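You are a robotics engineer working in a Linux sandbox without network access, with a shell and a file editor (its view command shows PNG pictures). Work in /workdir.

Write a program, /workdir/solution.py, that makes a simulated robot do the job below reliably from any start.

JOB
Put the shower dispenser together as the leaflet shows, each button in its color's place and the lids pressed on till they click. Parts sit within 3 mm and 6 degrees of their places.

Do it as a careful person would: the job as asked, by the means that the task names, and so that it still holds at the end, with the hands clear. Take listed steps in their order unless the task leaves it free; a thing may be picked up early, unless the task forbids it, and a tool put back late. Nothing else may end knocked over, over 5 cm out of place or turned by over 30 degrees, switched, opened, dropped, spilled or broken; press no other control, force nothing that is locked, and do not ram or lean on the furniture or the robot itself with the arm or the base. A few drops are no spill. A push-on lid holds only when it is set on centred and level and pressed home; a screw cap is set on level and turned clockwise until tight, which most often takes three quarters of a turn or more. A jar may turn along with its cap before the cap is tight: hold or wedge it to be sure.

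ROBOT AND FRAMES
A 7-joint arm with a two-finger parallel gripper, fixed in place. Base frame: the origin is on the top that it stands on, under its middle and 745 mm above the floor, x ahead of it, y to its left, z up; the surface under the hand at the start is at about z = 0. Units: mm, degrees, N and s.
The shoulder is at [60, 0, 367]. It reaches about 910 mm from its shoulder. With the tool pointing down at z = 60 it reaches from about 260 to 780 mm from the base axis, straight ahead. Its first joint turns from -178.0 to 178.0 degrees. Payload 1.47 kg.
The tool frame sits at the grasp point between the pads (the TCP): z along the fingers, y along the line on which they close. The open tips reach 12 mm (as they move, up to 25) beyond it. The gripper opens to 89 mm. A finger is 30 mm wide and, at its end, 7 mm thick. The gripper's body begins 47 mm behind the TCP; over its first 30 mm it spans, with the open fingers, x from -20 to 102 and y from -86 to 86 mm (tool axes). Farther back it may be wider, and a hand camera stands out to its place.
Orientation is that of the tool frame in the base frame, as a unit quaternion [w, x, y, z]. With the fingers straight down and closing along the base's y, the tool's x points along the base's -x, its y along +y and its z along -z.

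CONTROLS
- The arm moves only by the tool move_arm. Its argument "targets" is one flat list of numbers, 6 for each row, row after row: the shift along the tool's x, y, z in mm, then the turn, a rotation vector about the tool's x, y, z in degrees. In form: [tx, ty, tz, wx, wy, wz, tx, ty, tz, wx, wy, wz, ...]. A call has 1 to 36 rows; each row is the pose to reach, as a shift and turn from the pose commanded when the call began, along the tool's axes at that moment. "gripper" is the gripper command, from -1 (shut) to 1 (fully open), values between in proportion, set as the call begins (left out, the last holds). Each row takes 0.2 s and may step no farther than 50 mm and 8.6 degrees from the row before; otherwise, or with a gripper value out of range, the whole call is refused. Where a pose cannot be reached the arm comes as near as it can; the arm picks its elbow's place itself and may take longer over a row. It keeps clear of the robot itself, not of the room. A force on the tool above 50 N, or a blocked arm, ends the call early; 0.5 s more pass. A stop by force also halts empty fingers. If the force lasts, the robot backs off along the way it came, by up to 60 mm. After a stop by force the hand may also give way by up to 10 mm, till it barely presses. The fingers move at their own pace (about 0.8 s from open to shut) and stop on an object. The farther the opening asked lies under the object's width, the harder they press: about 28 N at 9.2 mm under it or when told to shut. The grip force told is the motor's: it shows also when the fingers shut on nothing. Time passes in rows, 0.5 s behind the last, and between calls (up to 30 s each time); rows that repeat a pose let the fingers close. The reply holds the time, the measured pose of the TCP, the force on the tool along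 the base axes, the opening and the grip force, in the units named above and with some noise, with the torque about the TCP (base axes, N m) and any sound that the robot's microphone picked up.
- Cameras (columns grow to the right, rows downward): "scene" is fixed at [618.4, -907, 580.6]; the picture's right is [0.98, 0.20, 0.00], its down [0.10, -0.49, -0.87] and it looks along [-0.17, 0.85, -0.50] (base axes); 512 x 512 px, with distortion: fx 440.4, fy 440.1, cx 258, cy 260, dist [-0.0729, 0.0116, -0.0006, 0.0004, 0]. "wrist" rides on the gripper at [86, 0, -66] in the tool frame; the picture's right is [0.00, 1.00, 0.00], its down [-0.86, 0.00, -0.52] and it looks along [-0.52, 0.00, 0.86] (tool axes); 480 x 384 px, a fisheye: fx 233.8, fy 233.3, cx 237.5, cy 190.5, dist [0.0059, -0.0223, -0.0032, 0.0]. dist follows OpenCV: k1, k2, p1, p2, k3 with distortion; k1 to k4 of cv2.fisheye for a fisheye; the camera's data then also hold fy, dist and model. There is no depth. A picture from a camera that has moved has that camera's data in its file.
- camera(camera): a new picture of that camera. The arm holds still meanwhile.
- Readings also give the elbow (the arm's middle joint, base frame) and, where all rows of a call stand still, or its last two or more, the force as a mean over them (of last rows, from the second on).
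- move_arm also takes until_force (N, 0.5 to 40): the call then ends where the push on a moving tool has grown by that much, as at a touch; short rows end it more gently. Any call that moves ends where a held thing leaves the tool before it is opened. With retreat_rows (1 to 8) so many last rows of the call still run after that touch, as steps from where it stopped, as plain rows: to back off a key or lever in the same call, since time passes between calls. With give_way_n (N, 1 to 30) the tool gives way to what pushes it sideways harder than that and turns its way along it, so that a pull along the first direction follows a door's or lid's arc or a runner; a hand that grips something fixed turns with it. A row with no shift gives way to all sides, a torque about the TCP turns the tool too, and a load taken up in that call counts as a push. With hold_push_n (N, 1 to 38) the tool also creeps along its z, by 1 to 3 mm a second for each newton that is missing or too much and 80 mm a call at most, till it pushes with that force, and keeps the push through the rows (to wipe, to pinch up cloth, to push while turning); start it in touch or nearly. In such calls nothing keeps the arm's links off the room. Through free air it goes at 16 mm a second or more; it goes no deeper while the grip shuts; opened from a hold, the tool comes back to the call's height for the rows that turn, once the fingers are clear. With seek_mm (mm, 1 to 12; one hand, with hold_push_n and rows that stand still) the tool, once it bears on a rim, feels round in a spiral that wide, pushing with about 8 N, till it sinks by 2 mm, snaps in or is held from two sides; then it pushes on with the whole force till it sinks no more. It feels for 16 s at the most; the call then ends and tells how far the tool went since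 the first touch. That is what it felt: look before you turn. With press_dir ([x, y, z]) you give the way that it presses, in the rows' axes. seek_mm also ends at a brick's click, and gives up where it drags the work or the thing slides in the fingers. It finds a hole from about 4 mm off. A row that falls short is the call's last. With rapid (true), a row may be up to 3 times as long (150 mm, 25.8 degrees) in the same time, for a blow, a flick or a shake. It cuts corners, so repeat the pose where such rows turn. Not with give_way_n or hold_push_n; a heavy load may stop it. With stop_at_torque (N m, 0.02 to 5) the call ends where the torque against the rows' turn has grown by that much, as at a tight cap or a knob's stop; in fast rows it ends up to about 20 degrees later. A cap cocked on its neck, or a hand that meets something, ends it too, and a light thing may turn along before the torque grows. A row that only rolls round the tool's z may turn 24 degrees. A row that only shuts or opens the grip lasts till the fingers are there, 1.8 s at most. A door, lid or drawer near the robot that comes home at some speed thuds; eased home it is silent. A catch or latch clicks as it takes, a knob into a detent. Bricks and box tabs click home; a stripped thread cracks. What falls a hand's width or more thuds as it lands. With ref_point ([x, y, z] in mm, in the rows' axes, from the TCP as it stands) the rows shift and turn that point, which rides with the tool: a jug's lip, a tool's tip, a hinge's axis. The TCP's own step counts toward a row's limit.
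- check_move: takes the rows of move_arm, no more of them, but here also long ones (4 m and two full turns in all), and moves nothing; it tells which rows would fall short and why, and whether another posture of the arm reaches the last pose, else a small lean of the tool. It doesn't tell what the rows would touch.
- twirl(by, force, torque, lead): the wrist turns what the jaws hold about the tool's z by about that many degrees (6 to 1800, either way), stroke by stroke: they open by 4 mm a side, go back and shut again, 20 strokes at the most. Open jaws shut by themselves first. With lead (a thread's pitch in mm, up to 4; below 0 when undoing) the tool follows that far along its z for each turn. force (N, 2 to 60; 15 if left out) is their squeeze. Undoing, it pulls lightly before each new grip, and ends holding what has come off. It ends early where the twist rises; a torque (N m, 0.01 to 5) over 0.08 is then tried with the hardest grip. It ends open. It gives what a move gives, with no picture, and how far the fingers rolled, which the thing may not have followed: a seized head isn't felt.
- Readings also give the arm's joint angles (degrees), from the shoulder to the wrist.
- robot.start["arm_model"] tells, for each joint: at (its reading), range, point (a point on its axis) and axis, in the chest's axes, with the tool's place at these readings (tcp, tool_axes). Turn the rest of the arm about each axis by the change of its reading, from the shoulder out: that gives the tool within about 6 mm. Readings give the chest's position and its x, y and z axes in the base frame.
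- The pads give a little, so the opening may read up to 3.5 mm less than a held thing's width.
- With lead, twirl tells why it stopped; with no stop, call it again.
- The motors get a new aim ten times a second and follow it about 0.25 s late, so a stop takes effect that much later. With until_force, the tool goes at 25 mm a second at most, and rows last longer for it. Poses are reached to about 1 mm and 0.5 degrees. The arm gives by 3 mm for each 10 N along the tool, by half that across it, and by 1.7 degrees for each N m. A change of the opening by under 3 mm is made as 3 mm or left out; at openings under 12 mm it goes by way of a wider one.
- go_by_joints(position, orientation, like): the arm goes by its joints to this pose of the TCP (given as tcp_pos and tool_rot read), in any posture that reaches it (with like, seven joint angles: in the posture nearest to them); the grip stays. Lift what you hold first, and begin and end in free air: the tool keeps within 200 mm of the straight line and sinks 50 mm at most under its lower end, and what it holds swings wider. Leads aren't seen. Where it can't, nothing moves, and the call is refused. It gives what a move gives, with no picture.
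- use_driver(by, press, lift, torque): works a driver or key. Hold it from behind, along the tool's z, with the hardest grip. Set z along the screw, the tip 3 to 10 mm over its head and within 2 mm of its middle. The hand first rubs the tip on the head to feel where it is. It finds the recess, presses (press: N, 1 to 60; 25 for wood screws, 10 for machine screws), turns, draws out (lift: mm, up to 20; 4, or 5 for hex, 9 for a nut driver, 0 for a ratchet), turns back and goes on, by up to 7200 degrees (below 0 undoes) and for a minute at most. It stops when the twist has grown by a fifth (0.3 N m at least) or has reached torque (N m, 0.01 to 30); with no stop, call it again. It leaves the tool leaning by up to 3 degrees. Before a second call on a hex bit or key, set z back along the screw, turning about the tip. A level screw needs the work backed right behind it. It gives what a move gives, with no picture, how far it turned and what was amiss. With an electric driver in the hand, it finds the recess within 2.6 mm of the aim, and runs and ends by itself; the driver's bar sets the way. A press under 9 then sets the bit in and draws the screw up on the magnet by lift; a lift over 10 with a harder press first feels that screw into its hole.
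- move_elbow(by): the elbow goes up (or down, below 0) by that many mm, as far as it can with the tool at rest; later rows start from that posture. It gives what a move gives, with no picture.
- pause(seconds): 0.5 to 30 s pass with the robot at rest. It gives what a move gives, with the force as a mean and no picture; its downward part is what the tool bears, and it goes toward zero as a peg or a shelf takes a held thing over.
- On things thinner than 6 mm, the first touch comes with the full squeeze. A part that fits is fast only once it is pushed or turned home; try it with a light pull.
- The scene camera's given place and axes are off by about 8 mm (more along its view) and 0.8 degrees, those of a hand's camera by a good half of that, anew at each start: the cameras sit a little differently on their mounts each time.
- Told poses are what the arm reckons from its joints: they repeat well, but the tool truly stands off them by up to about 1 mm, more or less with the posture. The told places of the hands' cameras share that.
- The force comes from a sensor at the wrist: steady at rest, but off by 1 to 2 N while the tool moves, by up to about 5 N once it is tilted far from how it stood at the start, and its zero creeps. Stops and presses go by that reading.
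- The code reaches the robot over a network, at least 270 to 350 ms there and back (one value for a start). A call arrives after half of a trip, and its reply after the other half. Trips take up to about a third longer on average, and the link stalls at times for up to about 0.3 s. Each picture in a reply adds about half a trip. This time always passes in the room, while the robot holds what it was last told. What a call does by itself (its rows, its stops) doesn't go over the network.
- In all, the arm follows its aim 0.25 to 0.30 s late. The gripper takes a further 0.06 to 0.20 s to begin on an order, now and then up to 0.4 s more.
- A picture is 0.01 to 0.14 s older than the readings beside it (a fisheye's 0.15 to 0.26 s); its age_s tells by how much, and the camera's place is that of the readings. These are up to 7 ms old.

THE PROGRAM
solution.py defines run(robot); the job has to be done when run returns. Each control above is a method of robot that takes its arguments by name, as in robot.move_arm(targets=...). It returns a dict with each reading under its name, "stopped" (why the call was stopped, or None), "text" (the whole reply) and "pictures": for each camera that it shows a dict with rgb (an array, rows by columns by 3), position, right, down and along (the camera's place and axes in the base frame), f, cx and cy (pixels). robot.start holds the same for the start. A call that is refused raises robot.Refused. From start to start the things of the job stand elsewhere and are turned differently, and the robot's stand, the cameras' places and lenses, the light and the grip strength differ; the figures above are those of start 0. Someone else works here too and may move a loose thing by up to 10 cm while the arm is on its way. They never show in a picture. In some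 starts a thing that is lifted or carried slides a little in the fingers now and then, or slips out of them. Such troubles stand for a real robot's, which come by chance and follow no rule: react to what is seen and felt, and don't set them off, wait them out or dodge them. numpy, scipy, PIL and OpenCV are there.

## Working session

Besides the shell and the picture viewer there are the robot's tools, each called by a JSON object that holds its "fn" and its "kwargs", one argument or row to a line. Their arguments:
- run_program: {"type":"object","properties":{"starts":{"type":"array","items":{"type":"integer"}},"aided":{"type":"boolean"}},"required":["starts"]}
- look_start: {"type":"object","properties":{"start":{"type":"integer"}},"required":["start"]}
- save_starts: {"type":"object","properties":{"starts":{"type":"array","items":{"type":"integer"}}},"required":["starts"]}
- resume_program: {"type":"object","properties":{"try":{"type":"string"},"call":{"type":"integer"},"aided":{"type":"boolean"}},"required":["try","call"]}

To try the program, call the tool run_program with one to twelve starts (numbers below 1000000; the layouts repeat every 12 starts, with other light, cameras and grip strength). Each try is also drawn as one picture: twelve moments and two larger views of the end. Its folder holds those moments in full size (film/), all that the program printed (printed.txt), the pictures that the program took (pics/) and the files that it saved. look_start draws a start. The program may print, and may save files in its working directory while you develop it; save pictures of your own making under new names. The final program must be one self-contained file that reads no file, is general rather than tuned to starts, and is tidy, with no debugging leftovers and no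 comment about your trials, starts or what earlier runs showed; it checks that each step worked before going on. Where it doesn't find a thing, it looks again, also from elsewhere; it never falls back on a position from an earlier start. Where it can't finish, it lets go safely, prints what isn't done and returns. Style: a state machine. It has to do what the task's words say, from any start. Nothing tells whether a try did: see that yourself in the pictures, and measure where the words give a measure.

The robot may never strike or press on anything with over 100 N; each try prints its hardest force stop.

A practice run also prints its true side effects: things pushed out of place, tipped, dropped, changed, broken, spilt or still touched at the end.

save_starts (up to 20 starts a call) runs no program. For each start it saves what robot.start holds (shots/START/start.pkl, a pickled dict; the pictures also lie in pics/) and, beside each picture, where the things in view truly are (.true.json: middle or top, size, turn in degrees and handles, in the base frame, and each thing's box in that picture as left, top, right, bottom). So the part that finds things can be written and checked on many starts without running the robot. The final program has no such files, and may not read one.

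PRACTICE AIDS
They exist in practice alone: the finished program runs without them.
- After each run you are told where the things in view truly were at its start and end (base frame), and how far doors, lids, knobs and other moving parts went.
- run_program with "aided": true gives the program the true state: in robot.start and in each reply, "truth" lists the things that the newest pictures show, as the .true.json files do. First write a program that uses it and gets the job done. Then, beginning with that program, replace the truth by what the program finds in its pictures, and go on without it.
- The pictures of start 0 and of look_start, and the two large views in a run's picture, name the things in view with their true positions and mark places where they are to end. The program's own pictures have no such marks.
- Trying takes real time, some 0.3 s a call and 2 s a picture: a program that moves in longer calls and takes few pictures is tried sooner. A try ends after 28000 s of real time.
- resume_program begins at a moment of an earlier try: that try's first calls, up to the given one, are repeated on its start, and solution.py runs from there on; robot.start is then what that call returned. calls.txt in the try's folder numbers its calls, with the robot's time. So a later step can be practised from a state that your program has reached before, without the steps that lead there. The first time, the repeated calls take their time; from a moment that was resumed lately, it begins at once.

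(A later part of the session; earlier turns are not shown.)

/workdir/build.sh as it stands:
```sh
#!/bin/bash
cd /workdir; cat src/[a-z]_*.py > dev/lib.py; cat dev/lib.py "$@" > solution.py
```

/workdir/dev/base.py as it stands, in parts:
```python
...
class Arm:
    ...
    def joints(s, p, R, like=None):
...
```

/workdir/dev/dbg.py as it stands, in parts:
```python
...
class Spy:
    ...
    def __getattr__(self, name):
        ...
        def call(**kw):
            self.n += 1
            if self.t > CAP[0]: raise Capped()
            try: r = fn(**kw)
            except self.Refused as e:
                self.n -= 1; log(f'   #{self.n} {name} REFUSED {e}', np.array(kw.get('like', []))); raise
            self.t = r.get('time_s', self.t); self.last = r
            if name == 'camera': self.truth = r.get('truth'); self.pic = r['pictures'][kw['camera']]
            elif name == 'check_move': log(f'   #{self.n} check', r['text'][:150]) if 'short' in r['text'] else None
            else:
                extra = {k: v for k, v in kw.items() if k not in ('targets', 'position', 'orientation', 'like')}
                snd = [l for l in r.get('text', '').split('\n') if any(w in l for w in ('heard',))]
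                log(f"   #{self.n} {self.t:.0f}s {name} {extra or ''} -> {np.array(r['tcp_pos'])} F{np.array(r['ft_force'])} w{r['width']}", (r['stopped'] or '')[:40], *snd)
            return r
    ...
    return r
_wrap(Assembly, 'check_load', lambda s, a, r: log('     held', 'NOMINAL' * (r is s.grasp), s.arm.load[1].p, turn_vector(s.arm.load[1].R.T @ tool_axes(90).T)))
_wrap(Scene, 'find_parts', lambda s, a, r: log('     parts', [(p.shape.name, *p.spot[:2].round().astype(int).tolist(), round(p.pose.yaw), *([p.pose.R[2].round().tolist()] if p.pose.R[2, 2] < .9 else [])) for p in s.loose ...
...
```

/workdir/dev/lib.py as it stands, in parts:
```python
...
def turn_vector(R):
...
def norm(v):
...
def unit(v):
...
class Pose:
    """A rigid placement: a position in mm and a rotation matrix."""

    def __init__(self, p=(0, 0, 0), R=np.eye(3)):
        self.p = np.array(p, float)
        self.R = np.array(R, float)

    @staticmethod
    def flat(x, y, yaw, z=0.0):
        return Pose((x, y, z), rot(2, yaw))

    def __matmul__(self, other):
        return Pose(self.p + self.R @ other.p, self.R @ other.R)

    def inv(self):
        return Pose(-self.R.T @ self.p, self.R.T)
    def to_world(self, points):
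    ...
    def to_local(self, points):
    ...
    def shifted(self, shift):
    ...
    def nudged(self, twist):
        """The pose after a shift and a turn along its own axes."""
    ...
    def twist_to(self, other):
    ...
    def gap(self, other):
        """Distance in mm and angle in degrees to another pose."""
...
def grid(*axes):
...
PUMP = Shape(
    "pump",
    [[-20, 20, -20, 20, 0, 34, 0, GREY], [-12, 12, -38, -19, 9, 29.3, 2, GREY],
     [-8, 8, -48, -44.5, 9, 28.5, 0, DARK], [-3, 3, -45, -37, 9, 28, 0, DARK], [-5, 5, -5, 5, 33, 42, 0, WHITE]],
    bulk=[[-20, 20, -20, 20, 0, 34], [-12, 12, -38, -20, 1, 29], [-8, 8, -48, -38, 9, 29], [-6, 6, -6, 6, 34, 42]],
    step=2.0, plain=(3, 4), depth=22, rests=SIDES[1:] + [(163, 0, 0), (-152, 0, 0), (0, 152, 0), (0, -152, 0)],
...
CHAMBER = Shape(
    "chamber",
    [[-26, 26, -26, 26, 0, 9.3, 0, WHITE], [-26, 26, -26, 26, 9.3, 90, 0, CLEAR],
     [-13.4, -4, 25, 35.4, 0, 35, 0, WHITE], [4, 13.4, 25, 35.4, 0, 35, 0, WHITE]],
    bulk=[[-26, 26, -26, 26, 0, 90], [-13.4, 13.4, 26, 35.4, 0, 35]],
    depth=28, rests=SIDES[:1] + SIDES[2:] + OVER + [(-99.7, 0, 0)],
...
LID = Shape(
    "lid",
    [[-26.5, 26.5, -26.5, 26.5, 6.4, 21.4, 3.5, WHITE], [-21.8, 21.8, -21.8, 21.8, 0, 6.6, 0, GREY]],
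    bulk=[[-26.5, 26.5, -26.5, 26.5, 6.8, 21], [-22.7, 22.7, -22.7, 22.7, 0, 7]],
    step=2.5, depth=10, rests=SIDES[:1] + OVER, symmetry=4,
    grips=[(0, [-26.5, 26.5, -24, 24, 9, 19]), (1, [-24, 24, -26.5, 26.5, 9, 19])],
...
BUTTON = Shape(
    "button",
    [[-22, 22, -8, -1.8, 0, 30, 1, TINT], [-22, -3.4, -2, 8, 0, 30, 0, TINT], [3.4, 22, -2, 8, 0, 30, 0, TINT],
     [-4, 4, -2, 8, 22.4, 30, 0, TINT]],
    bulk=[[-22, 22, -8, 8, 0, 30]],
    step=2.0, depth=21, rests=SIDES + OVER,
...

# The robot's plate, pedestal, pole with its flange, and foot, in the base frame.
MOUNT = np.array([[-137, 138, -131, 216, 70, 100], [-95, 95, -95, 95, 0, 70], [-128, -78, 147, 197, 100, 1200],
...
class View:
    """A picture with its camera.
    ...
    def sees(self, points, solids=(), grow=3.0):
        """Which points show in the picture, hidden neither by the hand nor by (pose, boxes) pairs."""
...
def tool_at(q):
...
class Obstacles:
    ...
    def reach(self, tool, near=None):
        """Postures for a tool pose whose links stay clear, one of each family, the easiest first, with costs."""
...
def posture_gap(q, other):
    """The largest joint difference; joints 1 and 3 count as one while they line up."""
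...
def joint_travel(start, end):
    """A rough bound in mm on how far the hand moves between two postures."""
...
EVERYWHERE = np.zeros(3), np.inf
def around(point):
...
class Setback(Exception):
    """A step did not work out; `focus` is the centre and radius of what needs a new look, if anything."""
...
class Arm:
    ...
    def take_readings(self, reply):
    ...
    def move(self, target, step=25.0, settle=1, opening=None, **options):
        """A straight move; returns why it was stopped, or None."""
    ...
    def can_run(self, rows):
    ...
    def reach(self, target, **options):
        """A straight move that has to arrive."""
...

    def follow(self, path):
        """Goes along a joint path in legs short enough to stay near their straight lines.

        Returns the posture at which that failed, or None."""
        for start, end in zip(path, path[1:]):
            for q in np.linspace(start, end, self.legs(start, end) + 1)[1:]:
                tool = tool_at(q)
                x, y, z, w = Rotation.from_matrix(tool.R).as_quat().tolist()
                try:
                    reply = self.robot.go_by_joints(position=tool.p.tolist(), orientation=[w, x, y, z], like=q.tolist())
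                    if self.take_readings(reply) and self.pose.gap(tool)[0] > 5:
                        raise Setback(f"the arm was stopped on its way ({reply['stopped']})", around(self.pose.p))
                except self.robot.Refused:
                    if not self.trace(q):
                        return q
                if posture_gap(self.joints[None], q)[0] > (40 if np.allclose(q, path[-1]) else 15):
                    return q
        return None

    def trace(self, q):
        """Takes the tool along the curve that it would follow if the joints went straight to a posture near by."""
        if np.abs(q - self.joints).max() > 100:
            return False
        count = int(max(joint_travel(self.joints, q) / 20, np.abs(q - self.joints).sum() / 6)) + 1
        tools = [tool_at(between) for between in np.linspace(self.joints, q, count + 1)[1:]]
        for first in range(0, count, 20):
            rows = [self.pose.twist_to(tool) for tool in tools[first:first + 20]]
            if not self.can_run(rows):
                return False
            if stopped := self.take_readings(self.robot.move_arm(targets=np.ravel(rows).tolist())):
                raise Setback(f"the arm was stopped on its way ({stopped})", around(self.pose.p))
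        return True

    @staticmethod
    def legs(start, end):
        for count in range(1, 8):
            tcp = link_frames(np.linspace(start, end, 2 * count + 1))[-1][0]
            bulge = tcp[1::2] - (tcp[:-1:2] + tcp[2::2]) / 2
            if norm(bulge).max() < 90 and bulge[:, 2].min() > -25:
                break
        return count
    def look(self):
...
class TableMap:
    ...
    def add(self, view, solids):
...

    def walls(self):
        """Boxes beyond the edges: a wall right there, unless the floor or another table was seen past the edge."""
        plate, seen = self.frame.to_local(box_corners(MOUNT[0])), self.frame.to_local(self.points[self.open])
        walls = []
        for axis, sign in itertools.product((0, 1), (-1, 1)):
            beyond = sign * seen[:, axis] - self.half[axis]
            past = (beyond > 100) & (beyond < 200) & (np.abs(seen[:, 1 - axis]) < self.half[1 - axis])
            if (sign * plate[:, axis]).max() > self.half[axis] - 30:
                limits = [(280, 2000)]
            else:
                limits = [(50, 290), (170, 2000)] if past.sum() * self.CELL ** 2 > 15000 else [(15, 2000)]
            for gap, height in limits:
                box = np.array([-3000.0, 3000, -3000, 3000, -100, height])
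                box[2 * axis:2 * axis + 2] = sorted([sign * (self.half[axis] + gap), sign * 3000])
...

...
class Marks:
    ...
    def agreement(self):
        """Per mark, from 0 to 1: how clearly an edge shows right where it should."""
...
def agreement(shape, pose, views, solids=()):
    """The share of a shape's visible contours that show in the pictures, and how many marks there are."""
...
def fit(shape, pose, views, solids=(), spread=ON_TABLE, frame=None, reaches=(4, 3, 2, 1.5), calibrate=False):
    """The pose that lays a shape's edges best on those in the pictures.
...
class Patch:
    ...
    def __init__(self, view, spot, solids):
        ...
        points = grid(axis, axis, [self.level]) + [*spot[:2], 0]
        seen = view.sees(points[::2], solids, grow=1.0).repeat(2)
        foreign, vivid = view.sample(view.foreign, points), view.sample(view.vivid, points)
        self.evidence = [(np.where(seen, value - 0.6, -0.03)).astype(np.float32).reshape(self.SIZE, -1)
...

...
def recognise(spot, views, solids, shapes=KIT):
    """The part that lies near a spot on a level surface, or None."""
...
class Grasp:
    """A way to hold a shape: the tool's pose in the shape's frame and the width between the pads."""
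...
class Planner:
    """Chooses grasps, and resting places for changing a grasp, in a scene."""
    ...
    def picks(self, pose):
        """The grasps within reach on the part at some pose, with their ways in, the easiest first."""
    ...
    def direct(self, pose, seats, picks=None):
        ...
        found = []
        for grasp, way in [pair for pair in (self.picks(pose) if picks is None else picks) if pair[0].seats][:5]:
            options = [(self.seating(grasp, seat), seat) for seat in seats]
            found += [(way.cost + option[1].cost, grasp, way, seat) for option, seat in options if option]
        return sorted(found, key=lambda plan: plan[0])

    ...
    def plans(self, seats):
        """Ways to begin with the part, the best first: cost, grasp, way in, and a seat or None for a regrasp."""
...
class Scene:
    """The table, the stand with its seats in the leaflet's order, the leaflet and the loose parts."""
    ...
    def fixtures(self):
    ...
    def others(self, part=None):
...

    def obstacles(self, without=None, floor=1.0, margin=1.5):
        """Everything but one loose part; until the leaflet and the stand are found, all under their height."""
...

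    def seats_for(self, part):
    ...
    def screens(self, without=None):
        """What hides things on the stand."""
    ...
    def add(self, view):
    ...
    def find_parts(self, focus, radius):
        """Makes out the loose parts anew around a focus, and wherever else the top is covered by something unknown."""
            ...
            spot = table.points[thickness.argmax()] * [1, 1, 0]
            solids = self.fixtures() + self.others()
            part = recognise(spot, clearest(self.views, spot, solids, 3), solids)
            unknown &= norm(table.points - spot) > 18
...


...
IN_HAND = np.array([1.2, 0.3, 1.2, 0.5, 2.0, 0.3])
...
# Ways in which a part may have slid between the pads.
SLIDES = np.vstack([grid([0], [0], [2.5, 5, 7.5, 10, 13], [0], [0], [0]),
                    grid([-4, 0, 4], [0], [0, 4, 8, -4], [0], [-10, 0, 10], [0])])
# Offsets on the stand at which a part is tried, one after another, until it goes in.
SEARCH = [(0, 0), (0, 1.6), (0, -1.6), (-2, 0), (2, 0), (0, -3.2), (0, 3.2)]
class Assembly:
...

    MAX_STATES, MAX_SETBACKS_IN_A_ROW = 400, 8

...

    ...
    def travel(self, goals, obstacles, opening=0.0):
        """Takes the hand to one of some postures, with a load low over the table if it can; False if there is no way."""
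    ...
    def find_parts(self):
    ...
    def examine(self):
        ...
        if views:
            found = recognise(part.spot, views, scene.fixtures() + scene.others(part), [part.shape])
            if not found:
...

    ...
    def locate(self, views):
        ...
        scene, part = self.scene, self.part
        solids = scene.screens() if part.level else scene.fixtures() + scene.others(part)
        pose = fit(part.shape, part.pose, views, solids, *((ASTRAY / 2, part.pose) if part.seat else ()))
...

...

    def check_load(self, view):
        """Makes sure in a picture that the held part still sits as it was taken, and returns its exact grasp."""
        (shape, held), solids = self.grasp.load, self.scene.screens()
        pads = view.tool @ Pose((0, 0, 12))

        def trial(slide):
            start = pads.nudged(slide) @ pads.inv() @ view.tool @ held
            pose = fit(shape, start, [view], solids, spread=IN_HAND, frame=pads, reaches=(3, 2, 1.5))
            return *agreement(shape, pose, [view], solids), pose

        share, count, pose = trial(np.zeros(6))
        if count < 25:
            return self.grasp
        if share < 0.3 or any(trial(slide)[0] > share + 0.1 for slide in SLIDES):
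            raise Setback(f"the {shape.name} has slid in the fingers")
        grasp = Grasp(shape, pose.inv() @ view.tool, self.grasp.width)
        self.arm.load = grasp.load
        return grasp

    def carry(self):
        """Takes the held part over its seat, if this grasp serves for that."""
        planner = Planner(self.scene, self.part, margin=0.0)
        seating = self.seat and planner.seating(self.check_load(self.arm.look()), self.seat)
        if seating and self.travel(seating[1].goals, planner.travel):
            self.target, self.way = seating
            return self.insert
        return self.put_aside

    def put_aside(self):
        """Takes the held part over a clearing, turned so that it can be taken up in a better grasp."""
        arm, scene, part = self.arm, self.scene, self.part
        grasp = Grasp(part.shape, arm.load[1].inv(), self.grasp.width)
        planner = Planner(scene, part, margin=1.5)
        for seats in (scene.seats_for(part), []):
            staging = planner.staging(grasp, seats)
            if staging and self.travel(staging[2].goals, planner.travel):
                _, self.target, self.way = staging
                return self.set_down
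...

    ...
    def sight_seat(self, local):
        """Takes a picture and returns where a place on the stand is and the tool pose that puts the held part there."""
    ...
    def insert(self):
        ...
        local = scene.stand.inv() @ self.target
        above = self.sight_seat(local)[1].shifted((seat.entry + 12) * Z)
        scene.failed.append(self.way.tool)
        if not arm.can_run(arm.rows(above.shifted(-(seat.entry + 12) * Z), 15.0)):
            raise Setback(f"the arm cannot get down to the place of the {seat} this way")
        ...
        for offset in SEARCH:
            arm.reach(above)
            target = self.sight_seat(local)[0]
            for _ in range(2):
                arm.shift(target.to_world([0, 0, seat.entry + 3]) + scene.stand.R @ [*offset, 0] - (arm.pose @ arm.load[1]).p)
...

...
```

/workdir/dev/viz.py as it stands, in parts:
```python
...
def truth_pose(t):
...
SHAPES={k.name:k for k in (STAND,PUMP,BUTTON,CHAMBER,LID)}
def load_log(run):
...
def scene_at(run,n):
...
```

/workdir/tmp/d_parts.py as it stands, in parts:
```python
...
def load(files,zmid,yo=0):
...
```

View /workdir/tmp/a.png

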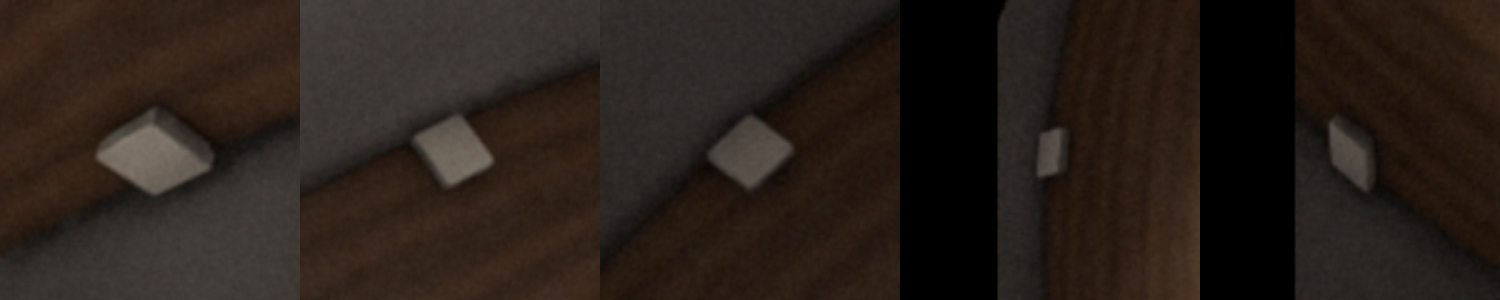

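```bash
cd /workdir && cat > dev/t34.py <<'E'
import sys,re; sys.path.insert(0,'/workdir/dev')
from viz import *
np.set_printoptions(precision=1)
CEN={PUMP:[0,-14,21],BUTTON:[0,0,15],CHAMBER:[0,4.7,45],LID:[0,0,10.7]}
out=[]
for run in sys.argv[1:]:
    L=pickle.load(open(f'/workdir/runs/{run}/log.pkl','rb'))
    for i,e in enumerate(L):
        if not e['load']: continue
        shape=SHAPES[e['load'][0]]; held=Pose(*e['load'][1]); view=View(e['pic'],e['opening'],e['mount'])
        cs=[view.tool.to_local(t['centre']) for t in e['truth'] if truth_pose(t)[0] is shape and t['name']!='leaflet']
        if not cs: continue
        c=min(cs,key=norm); d=c-held.to_world(CEN[shape])
        if norm(d)<2.2 or norm(d)>60: continue
        sc=Scene(); sc.stand=Pose(*e['stand'])
        for s,f in zip(sc.seats,e['filled']): s.filled=f
        solids=sc.screens(); pads=view.tool@Pose((0,0,12))
        def trial(slide):
            start=pads.nudged(slide)@pads.inv()@view.tool@held
            pose=fit(shape,start,[view],solids,spread=IN_HAND,frame=pads,reaches=(3,2,1.5))
            return (*agreement(shape,pose,[view],solids),pose)
        r0=trial(np.zeros(6)); rs=sorted(map(trial,SLIDES),key=lambda r:-r[0]); b=rs[0]; h=view.tool.inv()@b[2]
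        other=[r[0] for r in rs if max(r[2].gap(b[2]))>3]
        print(run,i,shape.name,'true',d,'nom %.2f best %.2f/%d second %.2f'%(r0[0],b[0],b[1],other[0]),'err',h.to_world(CEN[shape])-c,'rot',turn_vector(h.R@held.R.T))
E
export OMP_NUM_THREADS=1; python dev/t34.py 027_start23 027_start29 027_start30 026_start12 026_start21 026_start16 025_start18
```

```text
027_start23 41 pump true [-0.4 -0.8  2.6] nom 0.84 best 0.93/99 second 0.64 err [0.5 0.9 0.2] rot [ 0.1 -3.2 -0. ]
027_start23 47 pump true [-2.4 -0.9  5.6] nom 0.55 best 0.86/97 second 0.75 err [ 1.1  0.9 -0.4] rot [ 0.1 -3.3 -0.1]
027_start29 23 pump true [ 1.4 -0.2  2.7] nom 0.63 best 0.73/116 second 0.71 err [-0.1  0.  -0. ] rot [-0.1 -2.9 -0.1]
027_start29 43 pump true [-1.  -0.5  3. ] nom 0.78 best 0.78/111 second 0.53 err [ 0.3  0.6 -0.6] rot [-0.1 -1.3  0. ]
027_start29 170 lid true [ 3.5 -0.7  5.7] nom 0.08 best 0.87/48 second 0.71 err [-0.4  0.8  0.6] rot [-0.1 -1.6  0.1]
026_start12 37 pump true [-0.4  0.5  2.1] nom 0.81 best 0.81/122 second 0.63 err [-0.2 -0.4 -1.5] rot [-0.2  0.3 -0. ]
026_start12 46 button true [-0.1  0.   4.2] nom 0.07 best 0.90/46 second 0.79 err [-0.8  0.1 -0.2] rot [-0.1  0.7  0. ]
026_start12 109 lid true [ 0.4 -0.6  4.7] nom 0.07 best 0.71/46 second 0.63 err [-0.4  0.7 -0.4] rot [ 0.  -2.3 -0. ]
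026_start12 117 lid true [ 6.9 -0.2 -4.6] nom 0.69 best 0.71/45 second 0.71 err [-9.4  0.2  8.2] rot [-0.  -8.5  0. ]
026_start12 118 lid true [ 5.1  0.5 -4.8] nom 0.74 best 0.77/44 second 0.65 err [-6.3 -0.5  6. ] rot [-0.  -1.7  0. ]
026_start21 34 pump true [ 2.2 -0.6  0.5] nom 0.73 best 0.73/112 second 0.60 err [-0.9  0.7 -0.8] rot [ 0.   1.3 -0.1]
026_start21 65 button true [4.1 0.  4.3] nom 0.79 best 0.86/41 second 0.80 err [-9.1 -0.  -0.2] rot [  0.  -10.7  -0. ]
026_start21 66 button true [4.  0.4 4. ] nom 0.79 best 0.85/41 second 0.80 err [-8.7 -0.4  0.3] rot [  0.  -10.7  -0. ]
026_start16 25 pump true [ 0.3 -0.3  2.6] nom 0.82 best 0.82/109 second 0.53 err [ 0.1  0.4 -2.9] rot [-0.   0.1  0. ]
026_start16 26 pump true [-0.3 -0.4  2.9] nom 0.74 best 0.74/110 second 0.57 err [ 0.3  0.4 -2.8] rot [-0.1  0.1 -0.1]
026_start16 43 pump true [0.2 0.2 2.7] nom 0.78 best 0.78/121 second 0.58 err [-0.3 -0.1 -2.7] rot [ 0.1 -0.   0. ]
026_start16 51 pump true [-0.3  0.3  2.4] nom 0.83 best 0.83/111 second 0.51 err [ 0.2 -0.3 -2.3] rot [-0.  -0.2 -0. ]
026_start16 52 pump true [-0.1 -0.2  2.2] nom 0.74 best 0.74/112 second 0.52 err [ 0.1  0.3 -2.2] rot [ 0.   0.3 -0. ]
026_start16 59 button true [-0.   0.2  2.2] nom 0.79 best 0.79/64 second 0.54 err [-0.2 -0.2 -2.2] rot [ 0.  -0.3  0. ]
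026_start16 61 button true [3.  0.3 1. ] nom 0.66 best 0.72/63 second 0.66 err [ 1.3 -0.1 -3.8] rot [-0.  -0.1  0. ]
026_start16 62 button true [1.7 0.6 2.1] nom 0.65 best 0.76/63 second 0.66 err [ 2.4 -0.4 -4.7] rot [-0.   0.7  0.1]
026_start16 63 button true [-2.3 -0.   4.1] nom 0.74 best 0.74/63 second 0.74 err [ 2.9  0.1 -4.3] rot [-0.   2.1  0. ]
026_start16 64 button true [-2.7 -0.5  4.1] nom 0.72 best 0.72/63 second 0.71 err [ 3.2  0.6 -4.2] rot [-0.1  1.   0.1]
026_start16 74 button true [1.1 0.1 2.3] nom 0.78 best 0.78/41 second 0.78 err [-1.  -0.1 -2.5] rot [-0.2  0.4  0. ]
026_start16 76 button true [0.9 0.3 2.3] nom 0.78 best 0.78/41 second 0.77 err [-0.7 -0.3 -2.7] rot [-0.1  1.3  0. ]
026_start16 78 button true [ 1.  -0.5  2.1] nom 0.87 best 0.87/41 second 0.87 err [-0.3  0.5 -3.4] rot [-0.1  8.9  0. ]
026_start16 95 button true [ 0.  -0.3  2.5] nom 0.91 best 0.91/42 second 0.90 err [ 0.4  0.3 -2.9] rot [ 0.1  0.1 -0. ]
026_start16 102 button true [2.3 0.1 0.7] nom 0.90 best 0.92/41 second 0.90 err [ 1.2 -0.1 -3.7] rot [  0.1 -10.3  -0. ]
026_start16 103 button true [ 0.3 -0.3  2.8] nom 0.73 best 0.74/41 second 0.73 err [ 0.6  0.3 -4.2] rot [0.  8.2 0. ]
026_start16 158 lid true [ 1.8 -0.8  1.6] nom 0.75 best 0.75/66 second 0.53 err [-2.2  0.8 -1.8] rot [0.1 0.9 0. ]
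026_start16 181 lid true [ 0.1 -0.7  2.3] nom 0.78 best 0.78/48 second 0.65 err [ 0.3  0.7 -2.6] rot [-0.   0.3  0. ]
025_start18 28 pump true [-0.2 -0.2  4.3] nom 0.70 best 0.73/96 second 0.57 err [-0.4  0.1 -1.4] rot [ 0.1 -2.4 -0. ]
025_start18 54 button true [-1.1 -0.1  2.6] nom 0.85 best 0.85/50 second 0.85 err [-2.1  0.1  1.3] rot [-0.   1.2  0. ]
025_start18 55 button true [-1.5 -0.2  2.6] nom 0.82 best 0.85/41 second 0.82 err [-3.   0.2 -2.1] rot [ -0.  -11.2   0. ]
025_start18 139 button true [-0.9 -0.6  4.7] nom 0.28 best 0.89/63 second 0.69 err [-0.   0.6 -0.5] rot [-0.1 -0.2  0. ]
```

```bash
cd /workdir && cat > dev/t34.py <<'E'
import sys,re; sys.path.insert(0,'/workdir/dev')
from viz import *
np.set_printoptions(precision=1)
CEN={PUMP:[0,-14,21],BUTTON:[0,0,15],CHAMBER:[0,4.7,45],LID:[0,0,10.7]}
SL=grid([-3,0,3],[0],[2.5,5,7.5,10,13],[0],[-4,0,4],[0]); n=0; E={}
for run in sys.argv[1:]:
    L=pickle.load(open(f'/workdir/runs/{run}/log.pkl','rb'))
    for i,e in enumerate(L):
        if not e['load']: continue
        if not L[i-1]['load']: held=Pose(*e['load'][1])
        shape=SHAPES[e['load'][0]]; view=View(e['pic'],e['opening'],e['mount'])
        cs=[view.tool.to_local(t['centre']) for t in e['truth'] if truth_pose(t)[0] is shape and t['name']!='leaflet']
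        if not cs: continue
        c=min(cs,key=norm); d=c-held.to_world(CEN[shape])
        if norm(d)>60: continue
        sc=Scene(); sc.stand=Pose(*e['stand'])
        for s,f in zip(sc.seats,e['filled']): s.filled=f
        solids=sc.screens(); pads=view.tool@Pose((0,0,12))
        def trial(slide):
            start=pads.nudged(slide)@pads.inv()@view.tool@held
            pose=fit(shape,start,[view],solids,spread=IN_HAND,frame=pads,reaches=(3,2,1.5))
            return (*agreement(shape,pose,[view],solids),pose)
        r0=trial(np.zeros(6)); rs=sorted(map(trial,SL),key=lambda r:-r[0]); b=rs[0]; h=view.tool.inv()@b[2]
        other=[r[0] for r in rs+[r0] if r[2].gap(b[2])[0]>2.5]; n+=1
        e0=(view.tool.inv()@r0[2]).to_world(CEN[shape])-c; E.setdefault((run[:3],shape.name),[]).append(e0)
        if norm(d)>3.2 or b[0]>r0[0]+.07 or r0[0]<.4: print(run[2:3],run[9:],i,shape.name,'true',d,'nom %.2f/%d best %.2f/%d second %.2f'%(r0[0],r0[1],b[0],b[1],max(other)),'err',h.to_world(CEN[shape])-c,'rot %.1f'%turn_vector(h.R@held.R.T)[1])
print(n)
for k,v in E.items(): print(k,len(v),np.median(v,0),np.percentile(np.abs(v),80,axis=0))
E
export OMP_NUM_THREADS=1; (python dev/t34.py 027_start23 027_start29 027_start30 027_start33 027_start28 > tmp/o1.txt &  python dev/t34.py 026_start12 026_start21 026_start16 025_start18 > tmp/o2.txt; wait); cat tmp/o1.txt tmp/o2.txt
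```

```text
7 23 41 pump true [ 0.6 -0.4  2.7] nom 0.47/112 best 0.93/98 second 0.63 err [0.6 0.8 0.1] rot -3.1
7 23 47 pump true [-2.7 -0.4  5.8] nom 0.55/112 best 0.86/96 second 0.65 err [ 1.1  0.9 -0.3] rot -3.6
7 29 23 pump true [ 1.5 -0.2  1.9] nom 0.63/111 best 0.75/116 second 0.59 err [-0.4  0.   0.3] rot -2.9
7 29 43 pump true [-1.1 -0.8  3.2] nom 0.78/111 best 0.79/111 second 0.52 err [ 0.2  0.6 -0.5] rot -1.7
7 29 44 pump true [-0.8 -0.6  3.6] nom 0.73/109 best 0.78/110 second 0.55 err [-0.3  0.5 -0.8] rot -2.0
7 29 133 lid true [ 0.1 -1.   0.5] nom 0.62/63 best 0.82/45 second 0.62 err [-2.5  0.9  2.7] rot -4.8
7 29 139 lid true [-0.3 -0.3  0.2] nom 0.67/64 best 0.88/46 second 0.78 err [0.3 0.3 0.7] rot -1.9
7 29 144 lid true [-0.3 -0.1  0.1] nom 0.66/63 best 0.75/45 second 0.73 err [-2.3  0.1  1.9] rot -2.2
7 29 145 lid true [ 0.1 -0.2  0.1] nom 0.68/63 best 0.81/46 second 0.76 err [-1.   0.3  1.5] rot -3.3
7 29 146 lid true [ 0.5 -0.5 -0.1] nom 0.64/63 best 0.79/46 second 0.70 err [-1.4  0.5  1.7] rot -3.4
7 29 156 lid true [ 1.1  0.8 -0.8] nom 0.73/64 best 0.85/47 second 0.74 err [-1.1 -0.7  2.2] rot -3.3
7 29 170 lid true [ 3.1 -0.9  5.9] nom 0.09/63 best 0.88/48 second 0.75 err [-0.3  0.9  0.5] rot -1.0
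7 30 58 button true [-0.6  0.5  0.9] nom 0.60/45 best 0.68/47 second 0.60 err [-1.9 -0.5  1.3] rot 2.1
166
('027', 'pump') 50 [ 0.1  0.  -0.1] [0.9 0.6 0.6]
('027', 'button') 41 [-0.5 -0.1  0.1] [1.2 0.5 0.6]
('027', 'chamber') 36 [ 0.1 -0.1  0.2] [0.6 0.4 0.5]
('027', 'lid') 39 [-0.1 -0.1 -0.2] [0.9 0.6 0.5]
6 12 46 button true [-0.   0.   4.3] nom 0.11/41 best 0.90/46 second 0.88 err [-0.8  0.1 -0.2] rot 0.9
6 12 47 button true [-0.4  0.3  4.3] nom 0.06/42 best 0.73/47 second 0.71 err [-0.5 -0.3  0. ] rot 0.8
6 12 108 lid true [0.3 0.  0.7] nom 0.68/63 best 0.83/46 second 0.79 err [-1.  -0.   0.1] rot -0.4
6 12 109 lid true [-0.4 -0.6  5.4] nom 0.06/46 best 0.72/46 second 0.64 err [-0.2  0.7 -0.5] rot -2.9
6 12 110 lid true [-0.3  0.3  5.5] nom 0.10/46 best 0.77/46 second 0.70 err [-0.  -0.2 -0.9] rot -2.2
6 12 116 lid true [0.8 0.5 0.3] nom 0.66/63 best 0.82/46 second 0.66 err [-4.2 -0.4  2.4] rot -3.3
6 21 35 pump true [3.1 0.1 0.7] nom 0.80/112 best 0.76/113 second 0.58 err [-1.7 -0.  -0.3] rot 0.3
6 16 60 button true [-0.1  0.1  0.6] nom 0.41/64 best 0.52/66 second 0.42 err [-3.4 -0.1  0.8] rot 0.9
6 16 63 button true [-0.4  0.1  1.2] nom 0.39/64 best 0.46/67 second 0.43 err [-0.1 -0.1  1.1] rot -3.8
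6 16 64 button true [-0.3 -0.2  1. ] nom 0.35/65 best 0.43/67 second 0.40 err [0.1 0.4 1.4] rot -2.9
6 16 65 button true [-0.6  0.1  0.7] nom 0.39/65 best 0.47/67 second 0.45 err [ 0.2 -0.   1.7] rot -3.6
6 16 66 button true [-0.5  0.4  0.3] nom 0.39/64 best 0.42/66 second 0.39 err [-0.3 -0.3  1.7] rot -4.8
5 18 28 pump true [ 0.  -0.1  3.5] nom 0.73/96 best 0.73/96 second 0.55 err [-0.4  0.1 -1.4] rot -2.0
5 18 54 button true [-1.7 -0.1  3.7] nom 0.85/41 best 0.86/50 second 0.85 err [-1.7  0.1  1. ] rot 2.3
5 18 55 button true [-1.5 -0.2  3.8] nom 0.82/41 best 0.84/49 second 0.82 err [-1.8  0.2  0.7] rot 2.1
5 18 139 button true [-1.3 -0.6  4.3] nom 0.37/58 best 0.89/63 second 0.56 err [-1.2  0.5  0.7] rot 1.4
195
('026', 'pump') 33 [-0.4  0.1 -0.8] [0.8 0.4 1.8]
('026', 'button') 44 [-0.5  0.  -1.2] [1.  0.4 2.2]
('026', 'chamber') 18 [-0.2 -0.  -0.9] [0.6 0.5 1.5]
('026', 'lid') 38 [-0.   0.1 -1.7] [0.6 0.5 2. ]
('025', 'pump') 11 [-0.6  0.1 -1.1] [1.  0.3 1.4]
('025', 'button') 51 [-0.2  0.1 -0.5] [0.7 0.5 0.8]
```

```bash
cd /workdir && cat > dev/sub.py <<'E'
def sub(f,a,b,n=1):
    s=open(f'/workdir/src/{f}.py').read()
    assert s.count(a)>=1,(f,a)
    if n==1: assert s.count(a)==1,(f,a,s.count(a))
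    open(f'/workdir/src/{f}.py','w').write(s.replace(a,b))
def between(f,a,b,new):
    s=open(f'/workdir/src/{f}.py').read(); i=s.index(a); j=s.index(b,i)
    open(f'/workdir/src/{f}.py','w').write(s[:i]+new+s[j:])
E
python - <<'E'
import sys; sys.path.insert(0,'dev')
from sub import *
between('b_shapes',"# The robot's plate","float)\n",'''# The robot's plate, pedestal, pole with its flange and head, and foot, in the base frame.
MOUNT = np.array([[-137, 138, -131, 216, 70, 100], [-95, 95, -95, 95, 0, 70], [-128, -78, 147, 197, 100, 800],
                  [-146, -60, 129, 215, 100, 110], [-205, 0, 70, 275, 755, 915], [-35, 123, -63, 63, 100, 170],
                  [0, 120, -60, 60, 170, 400]], ''')
sub('i_grasp','''        for grasp, way in [pair for pair in (self.picks(pose) if picks is None else picks) if pair[0].seats][:5]:
            options = [(self.seating(grasp, seat), seat) for seat in seats]
            found += [(way.cost + option[1].cost, grasp, way, seat) for option, seat in options if option]
''','''        for grasp, way in self.picks(pose) if picks is None else picks:
            options = [(self.seating(grasp, seat), seat) for seat in seats]
            found += [(way.cost + option[1].cost, grasp, way, seat) for option, seat in options if option]
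            if len(found) >= 4 * len(seats):
                break
''')
sub('f_table','''    def walls(self):''','''    def surround(self):
        """Low boxes all round the top, which hide whatever shows past its edges."""
        (x, y), far = self.half, 3000.0
        return self.frame, np.array([[x, far, -far, far, -9, 3], [-far, -x, -far, far, -9, 3],
                                     [-far, far, y, far, -9, 3], [-far, far, -far, -y, -9, 3]])

    def walls(self):''')
sub('h_find','''        seen = view.sees(points[::2], solids, grow=1.0).repeat(2)
''','''        behind = points + (points - self.eye) * 18 / (self.eye[2] - self.level)
        seen = view.sees(behind[::2], solids, grow=0.5).repeat(2)
''')
sub('j_scene','solids = self.fixtures() + self.others()\n','solids = self.around_part()\n')
sub('j_scene','''    def obstacles(self, without''','''    def around_part(self, part=None):
        """What hides a loose part, or shows beside it."""
        return self.screens() if part and part.level else self.fixtures() + self.others(part) + [self.table.surround()]

    def obstacles(self, without''')
sub('k_job','recognise(part.spot, views, scene.fixtures() + scene.others(part), [part.shape])','recognise(part.spot, views, scene.around_part(part), [part.shape])')
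sub('k_job','solids = scene.screens() if part.level else scene.fixtures() + scene.others(part)','solids = scene.around_part(part)')
between('k_job','SLIDES = ','# Offsets','SLIDES = grid([-3, 0, 3], [0], [2.5, 5, 7.5, 10, 13], [0], [-4, 0, 4], [0])\n')
between('k_job','    def check_load','    def put_aside','''    def check_load(self, view):
        """Finds in a picture how the held part sits in the fingers, and returns that grasp."""
        (shape, held), solids = self.grasp.load, self.scene.screens()
        pads = view.tool @ Pose((0, 0, 12))

        def trial(slide):
            start = pads.nudged(slide) @ pads.inv() @ view.tool @ held
            pose = fit(shape, start, [view], solids, spread=IN_HAND, frame=pads, reaches=(3, 2, 1.5))
            share, count = agreement(shape, pose, [view], solids)
            return share * count, count, Grasp(shape, pose.inv() @ view.tool, self.grasp.width)

        shown, count, grasp = trial(np.zeros(6))
        if count < 25:
            return self.grasp
        best = max(map(trial, SLIDES), key=lambda result: result[0])
        if best[0] > max(1.25 * shown + 3, 0.5 * best[1]):
            self.grasp = grasp = best[2]
        elif shown < 0.3 * count:
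            raise Setback(f"it is unclear how the {shape.name} sits in the fingers")
        self.arm.load = grasp.load
        return grasp

    def carry(self):
        """Takes the held part over its seat, if this grasp is meant for that."""
        if not self.seat:
            return self.put_aside
        planner = Planner(self.scene, self.part, margin=0.0)
        seating = planner.seating(self.check_load(self.arm.look()), self.seat)
        if not seating:
            raise Setback(f"the {self.seat} cannot go in as it is held")
        self.target, self.way = seating
        if not self.travel(self.way.goals, planner.travel):
            self.scene.failed.append(self.way.tool)
            raise Setback(f"there is no way to the place of the {self.seat}")
        return self.insert

''')
sub('k_job','''        above = self.sight_seat(local)[1].shifted((seat.entry + 12) * Z)
        scene.failed.append(self.way.tool)
        if not arm.can_run(arm.rows(above.shifted(-(seat.entry + 12) * Z), 15.0)):''','''        target, tool = self.sight_seat(local)
        scene.failed.append(self.way.tool)
        if not arm.can_run(arm.rows(tool, 15.0)):''')
sub('k_job','''            arm.reach(above)
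            target = self.sight_seat(local)[0]
''','''            arm.reach(tool.shifted((seat.entry + 12) * Z))
            target, tool = self.sight_seat(local)
''')
sub('k_job','MAX_STATES, MAX_SETBACKS_IN_A_ROW = 400, 8','MAX_STATES, MAX_SETBACKS_IN_A_ROW = 400, 10')
between('e_arm','    def follow','    @staticmethod','''    def follow(self, path):
        """Goes along a joint path in legs short enough to stay near their straight lines.

        Returns the posture at which that failed, or None."""
        for start, end in zip(path, path[1:]):
            for q in np.linspace(start, end, self.legs(start, end) + 1)[1:]:
                before, tool = self.pose, tool_at(q)
                x, y, z, w = Rotation.from_matrix(tool.R).as_quat().tolist()
                try:
                    reply = self.robot.go_by_joints(position=tool.p.tolist(), orientation=[w, x, y, z], like=q.tolist())
                    if self.take_readings(reply) and self.pose.gap(tool)[0] > 5:
                        self.give_up_way(before, reply["stopped"])
                except self.robot.Refused:
                    if not self.trace(q):
                        return q
                if posture_gap(self.joints[None], q)[0] > (40 if np.allclose(q, path[-1]) else 15):
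                    return q
        return None

    def give_up_way(self, before, reason):
        """Backs off a little towards where the hand came from."""
        back = before.p - self.pose.p
        self.move(self.pose.shifted(unit(back) * min(norm(back), 40)), step=10)
        raise Setback(f"the arm was stopped on its way ({reason})", around(self.pose.p))

    def trace(self, q):
        """Takes the tool along the curve that it would follow if the joints went straight to a posture near by."""
        if np.abs(q - self.joints)[:6].max() > 100:
            return False
        count = int(max(joint_travel(self.joints, q) / 20, np.abs(q - self.joints).sum() / 6)) + 1
        tools = [tool_at(between) for between in np.linspace(self.joints, q, count + 1)[1:]]
        for first in range(0, count, 20):
            before, rows = self.pose, [self.pose.twist_to(tool) for tool in tools[first:first + 20]]
            if not self.can_run(rows):
                return False
            if stopped := self.take_readings(self.robot.move_arm(targets=np.ravel(rows).tolist())):
                self.give_up_way(before, stopped)
        return True

''')
s=open('dev/dbg.py').read()
s=s.replace("'NOMINAL' * (r is s.grasp)","'SLID' * (r is s.grasp)")
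s=s.replace("""(r['stopped'] or '')[:40], *snd)""","""(r['stopped'] or '')[:40], *snd, *(['q', np.round(r['joint angles']).astype(int).tolist()] if name == 'go_by_joints' else []))""")
open('dev/dbg.py','w').write(s)
E
./build.sh dev/dbg.py; cat > dev/t35.py <<'E'
import sys; sys.path.insert(0,'/workdir/dev')
from viz import *
sc=scene_at('027_start34',682); p=sc.loose[0]; pl=Planner(sc,p,1.5); seats=sc.seats_for(p); t=time.time()
print([(round(c,1),str(s)) for c,g,w,s in pl.plans(seats)],time.time()-t)
sc=scene_at('027_start29',884); L=load_log('027_start29')
for i in (171,172,173): sc.add(L[i]['view'])
sc.find_parts(*EVERYWHERE); print([(p.shape.name,p.spot,p.pose.yaw,p.pose.R[2]) for p in sc.loose])
p=sc.loose[0]; pl=Planner(sc,p,1.5); t=time.time(); print([(round(c,1),w.tool.R[:,2],str(s)) for c,g,w,s in pl.plans(sc.seats_for(p))],time.time()-t)
E
export OMP_NUM_THREADS=1; python dev/t35.py
```

```text
[(np.float64(6.1), 'left lid'), (np.float64(6.1), 'left lid'), (np.float64(6.1), 'left lid'), (np.float64(6.2), 'left lid')] 0.918320894241333
[('lid', array([616.23, 635.15,   0.  ]), np.float64(2.508080649647834), array([-0.,  0.,  1.]))]
[] 0.06276106834411621
```

{"fn": "run_program", "kwargs": {
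  "starts": [23,35,46,25,26,27],
  "aided": true
}}

```text
start 23: the program ran to its end; ended at 1246 s after 339 calls; force stops 0; side effects: none; picture: runs/029_start23/film.png
truly, at the start (base frame, mm): dispenser stand middle [34.0, 496.0, 61.0], turned -38.0 degrees; orange button middle [-138.0, 309.0, 15.0], turned -15.0 degrees; soap chamber middle [38.0, 701.0, 45.0], turned -120.0 degrees; pump middle [-64.0, 252.0, 21.0], turned 167.0 degrees; purple button middle [-96.0, 419.0, 15.0], turned -33.0 degrees; soap chamber middle [448.0, 493.0, 45.0], turned -79.0 degrees; pump middle [-28.0, 363.0, 21.0], turned -121.0 degrees; green button middle [-262.0, 166.0, 15.0], turned -151.0 degrees; soap chamber middle [427.0, 604.0, 45.0], turned -102.0 degrees; chamber lid middle [243.0, 398.0, 11.0], turned -90.0 degrees; chamber lid middle [154.0, 640.0, 11.0], turned -84.0 degrees; chamber lid middle [241.0, 722.0, 11.0], turned -25.0 degrees
truly, at the end (base frame, mm): dispenser stand middle [34.0, 496.0, 61.0], turned -38.0 degrees; pump middle [-197.0, 21.0, 21.0], turned 151.0 degrees; orange button middle [-138.0, 309.0, 15.0], turned -15.0 degrees; soap chamber middle [38.0, 701.0, 45.0], turned -120.0 degrees; pump middle [33.0, 494.0, 71.0], turned -38.0 degrees; purple button middle [-96.0, 419.0, 15.0], turned -33.0 degrees; soap chamber middle [448.0, 493.0, 45.0], turned -79.0 degrees; pump middle [-29.0, 542.0, 71.0], turned -37.0 degrees; green button middle [-262.0, 166.0, 15.0], turned -151.0 degrees; soap chamber middle [427.0, 604.0, 45.0], turned -102.0 degrees; chamber lid middle [243.0, 398.0, 11.0], turned -90.0 degrees; chamber lid middle [154.0, 640.0, 11.0], turned -84.0 degrees; chamber lid middle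 [241.0, 722.0, 11.0], turned -25.0 degrees
Setback: no pump was found within reach.
Setback: the stand could not be seen from close by.
Setback: no pump was found within reach.
Setback: no pump was found within reach.
Setback: no pump was found within reach.
Setback: the stand could not be seen from close by.
Setback: the stand could not be seen from close by.
Setback: no pump was found within reach.
Setback: no pump was found within reach.
Setback: the stand could not be seen from close by.
Not done: right pump, left button, middle button, right button, left chamber, middle chamber, right chamber, left lid, middle lid, right lid.

start 35: the program ran to its end; ended at 729 s after 188 calls; force stops 0; side effects: none; picture: runs/029_start35/film.png
truly, at the start (base frame, mm): dispenser stand middle [34.0, 496.0, 61.0], turned -38.0 degrees; pump middle [-197.0, 21.0, 21.0], turned 151.0 degrees; orange button middle [-138.0, 309.0, 15.0], turned -15.0 degrees; soap chamber middle [38.0, 701.0, 45.0], turned -120.0 degrees; pump middle [-64.0, 252.0, 21.0], turned 167.0 degrees; purple button middle [-96.0, 419.0, 15.0], turned -33.0 degrees; soap chamber middle [448.0, 493.0, 45.0], turned -79.0 degrees; pump middle [-28.0, 363.0, 21.0], turned -121.0 degrees; green button middle [-262.0, 166.0, 15.0], turned -151.0 degrees; soap chamber middle [427.0, 604.0, 45.0], turned -102.0 degrees; chamber lid middle [243.0, 398.0, 11.0], turned -90.0 degrees; chamber lid middle [154.0, 640.0, 11.0], turned -84.0 degrees; chamber lid middle [241.0, 722.0, 11.0], turned -25.0 degrees
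truly, at the end (base frame, mm): dispenser stand middle [34.0, 496.0, 61.0], turned -38.0 degrees; pump middle [-197.0, 22.0, 21.0], turned 152.0 degrees; orange button middle [-138.0, 309.0, 15.0], turned -15.0 degrees; soap chamber middle [38.0, 701.0, 45.0], turned -120.0 degrees; pump middle [33.0, 494.0, 71.0], turned -37.0 degrees; purple button middle [-96.0, 419.0, 15.0], turned -33.0 degrees; soap chamber middle [448.0, 493.0, 45.0], turned -79.0 degrees; pump middle [-29.0, 542.0, 71.0], turned -38.0 degrees; green button middle [-262.0, 166.0, 15.0], turned -151.0 degrees; soap chamber middle [427.0, 604.0, 45.0], turned -102.0 degrees; chamber lid middle [243.0, 398.0, 11.0], turned -90.0 degrees; chamber lid middle [154.0, 640.0, 11.0], turned -84.0 degrees; chamber lid middle [241.0, 722.0, 11.0], turned -25.0 degrees; leaflet middle [-360.0, 374.0, 133.0], turned 41.0 degrees
Setback: no pump was found within reach.
Setback: there is no way to the place of the right pump.
Setback: there is no way to put the pump anywhere.
Setback: there is no way to put the pump anywhere.
Setback: there is no way to put the pump anywhere.
Setback: there is no way to put the pump anywhere.
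Setback: there is no way to put the pump anywhere.
Setback: there is no way to put the pump anywhere.
Setback: there is no way to put the pump anywhere.
Setback: there is no way to put the pump anywhere.
Not done: right pump, left button, middle button, right button, left chamber, middle chamber, right chamber, left lid, middle lid, right lid.

start 46: the program ran to its end; ended at 1358 s after 724 calls; force stops 0; side effects: none; picture: runs/029_start46/film.png
truly, at the start (base frame, mm): dispenser stand middle [284.0, 245.0, 61.0], turned 2.0 degrees; pump middle [-112.0, 392.0, 21.0], turned -119.0 degrees; soap chamber middle [285.0, 408.0, 45.0], turned 151.0 degrees; pump middle [172.0, 373.0, 21.0], turned 155.0 degrees; purple button middle [340.0, 106.0, 15.0], turned 118.0 degrees; soap chamber middle [497.0, 280.0, 45.0], turned -154.0 degrees; pump middle [32.0, 295.0, 21.0], turned 55.0 degrees; soap chamber middle [583.0, 251.0, 45.0], turned 10.0 degrees; chamber lid middle [551.0, 460.0, 11.0], turned -75.0 degrees; chamber lid middle [736.0, 289.0, 11.0], turned 155.0 degrees; chamber lid middle [449.0, 447.0, 11.0], turned 108.0 degrees
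truly, at the end (base frame, mm): dispenser stand middle [284.0, 246.0, 61.0], turned 2.0 degrees; pump middle [206.0, 242.0, 71.0], turned 2.0 degrees; orange button middle [208.0, 208.0, 72.0], turned 2.0 degrees; soap chamber middle [362.0, 265.0, 129.0], turned 1.0 degrees; pump middle [362.0, 246.0, 71.0], turned 2.0 degrees; purple button middle [285.0, 211.0, 72.0], turned 2.0 degrees; soap chamber middle [284.0, 263.0, 129.0], turned 2.0 degrees; pump middle [284.0, 244.0, 71.0], turned 2.0 degrees; green button middle [364.0, 213.0, 72.0], turned 2.0 degrees; soap chamber middle [206.0, 261.0, 129.0], turned 2.0 degrees; chamber lid middle [284.0, 258.0, 178.0], turned 1.0 degrees; chamber lid middle [206.0, 256.0, 178.0], turned 92.0 degrees; chamber lid middle [362.0, 260.0, 178.0], turned 1.0 degrees
Setback: no button was found within reach.
The dispenser is put together.

start 25: the program ran to its end; ended at 1413 s after 776 calls; force stops 0; side effects: none; picture: runs/029_start25/film.png
truly, at the start (base frame, mm): dispenser stand middle [351.0, 242.0, 61.0], turned 3.0 degrees; pump middle [376.0, 81.0, 21.0], turned 63.0 degrees; orange button middle [-25.0, 270.0, 15.0], turned 147.0 degrees; soap chamber middle [502.0, 438.0, 45.0], turned -139.0 degrees; pump middle [275.0, 375.0, 21.0], turned 68.0 degrees; purple button middle [-44.0, 391.0, 15.0], turned 151.0 degrees; soap chamber middle [716.0, 312.0, 45.0], turned -109.0 degrees; pump middle [91.0, 237.0, 21.0], turned 63.0 degrees; green button middle [38.0, 381.0, 15.0], turned -24.0 degrees; soap chamber middle [829.0, 157.0, 45.0], turned -127.0 degrees; chamber lid middle [572.0, 342.0, 11.0], turned -37.0 degrees; chamber lid middle [390.0, 410.0, 11.0], turned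 -142.0 degrees; chamber lid middle [494.0, 88.0, 11.0], turned -162.0 degrees
truly, at the end (base frame, mm): dispenser stand middle [351.0, 242.0, 61.0], turned 3.0 degrees; pump middle [429.0, 245.0, 71.0], turned 3.0 degrees; orange button middle [275.0, 203.0, 72.0], turned 3.0 degrees; soap chamber middle [350.0, 259.0, 129.0], turned 3.0 degrees; pump middle [351.0, 241.0, 71.0], turned 3.0 degrees; purple button middle [353.0, 207.0, 72.0], turned 3.0 degrees; soap chamber middle [428.0, 264.0, 129.0], turned 3.0 degrees; pump middle [273.0, 237.0, 71.0], turned 3.0 degrees; green button middle [431.0, 211.0, 72.0], turned 3.0 degrees; soap chamber middle [272.0, 256.0, 129.0], turned 3.0 degrees; chamber lid middle [272.0, 251.0, 178.0], turned -177.0 degrees; chamber lid middle [351.0, 254.0, 178.0], turned 3.0 degrees; chamber lid middle [428.0, 259.0, 178.0], turned -87.0 degrees
Setback: the pump is not where it was seen.
Setback: the pump slipped out of the fingers.
The dispenser is put together.

start 26: the program ran to its end; ended at 2402 s after 1308 calls; force stops 0; side effects: none; picture: runs/029_start26/film.png
truly, at the start (base frame, mm): dispenser stand middle [289.0, -389.0, 61.0], turned -173.0 degrees; pump middle [76.0, -215.0, 21.0], turned -52.0 degrees; orange button middle [252.0, 33.0, 15.0], turned -93.0 degrees; soap chamber middle [332.0, -539.0, 45.0], turned -173.0 degrees; pump middle [221.0, -256.0, 21.0], turned 120.0 degrees; purple button middle [112.0, -365.0, 15.0], turned 88.0 degrees; soap chamber middle [383.0, -640.0, 45.0], turned -178.0 degrees; pump middle [203.0, -136.0, 21.0], turned 10.0 degrees; green button middle [183.0, -4.0, 15.0], turned -87.0 degrees; soap chamber middle [279.0,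 -767.0, 45.0], turned -27.0 degrees; chamber lid middle [-6.0, -394.0, 11.0], turned 164.0 degrees; chamber lid middle [216.0, -532.0, 11.0], turned -80.0 degrees; chamber lid middle [199.0, -691.0, 11.0], turned -3.0 degrees
truly, at the end (base frame, mm): dispenser stand middle [289.0, -389.0, 61.0], turned -173.0 degrees; pump middle [211.0, -397.0, 71.0], turned -173.0 degrees; orange button middle [252.0, 33.0, 15.0], turned -93.0 degrees; soap chamber middle [332.0, -539.0, 45.0], turned -173.0 degrees; pump middle [367.0, -378.0, 71.0], turned -173.0 degrees; purple button middle [285.0, -355.0, 72.0], turned -173.0 degrees; soap chamber middle [383.0, -640.0, 45.0], turned -178.0 degrees; pump middle [289.0, -387.0, 71.0], turned -173.0 degrees; green button middle [20.0, -560.0, 8.0], turned 180.0 degrees; soap chamber middle [279.0, -767.0, 45.0], turned -27.0 degrees; chamber lid middle [-6.0, -394.0, 11.0], turned 164.0 degrees; chamber lid middle [216.0, -532.0, 11.0], turned -80.0 degrees; chamber lid middle [199.0, -691.0, 11.0], turned -3.0 degrees
Setback: the arm cannot get down to the button this way.
Setback: there is no way to put the button anywhere.
Setback: the button slipped out of the fingers.
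Setback: the button is not where it was seen.
Setback: the button slipped out of the fingers.
Setback: the button slipped out of the fingers.
Setback: the button slipped out of the fingers.
CAPPED

start 27: the program ran to its end; ended at 1266 s after 717 calls; force stops 0; side effects: none; picture: runs/029_start27/film.png
truly, at the start (base frame, mm): dispenser stand middle [360.0, -45.0, 61.0], turned -57.0 degrees; pump middle [186.0, 195.0, 21.0], turned -111.0 degrees; orange button middle [139.0, 335.0, 15.0], turned -64.0 degrees; soap chamber middle [527.0, 114.0, 45.0], turned -17.0 degrees; pump middle [95.0, 280.0, 21.0], turned -104.0 degrees; purple button middle [459.0, 53.0, 15.0], turned -91.0 degrees; soap chamber middle [799.0, -299.0, 45.0], turned 128.0 degrees; pump middle [275.0, 134.0, 21.0], turned 24.0 degrees; green button middle [166.0, 367.0, 15.0], turned -51.0 degrees; soap chamber middle [588.0, -165.0, 45.0], turned 134.0 degrees; chamber lid middle [675.0, -227.0, 11.0], turned 44.0 degrees; chamber lid middle [465.0, -217.0, 11.0], turned 151.0 degrees; chamber lid middle [612.0, -471.0, 11.0], turned 149.0 degrees
truly, at the end (base frame, mm): dispenser stand middle [360.0, -45.0, 61.0], turned -57.0 degrees; pump middle [359.0, -47.0, 71.0], turned -57.0 degrees; orange button middle [289.0, 1.0, 72.0], turned -57.0 degrees; soap chamber middle [417.0, -102.0, 129.0], turned -57.0 degrees; pump middle [317.0, 19.0, 71.0], turned -57.0 degrees; purple button middle [331.0, -64.0, 72.0], turned -57.0 degrees; soap chamber middle [333.0, 29.0, 129.0], turned -57.0 degrees; pump middle [401.0, -112.0, 71.0], turned -57.0 degrees; green button middle [373.0, -130.0, 72.0], turned -57.0 degrees; soap chamber middle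 [375.0, -36.0, 129.0], turned -58.0 degrees; chamber lid middle [371.0, -39.0, 178.0], turned 32.0 degrees; chamber lid middle [413.0, -105.0, 178.0], turned 33.0 degrees; chamber lid middle [329.0, 27.0, 178.0], turned 123.0 degrees
Setback: the pump is not where it was seen.
The dispenser is put together.
```

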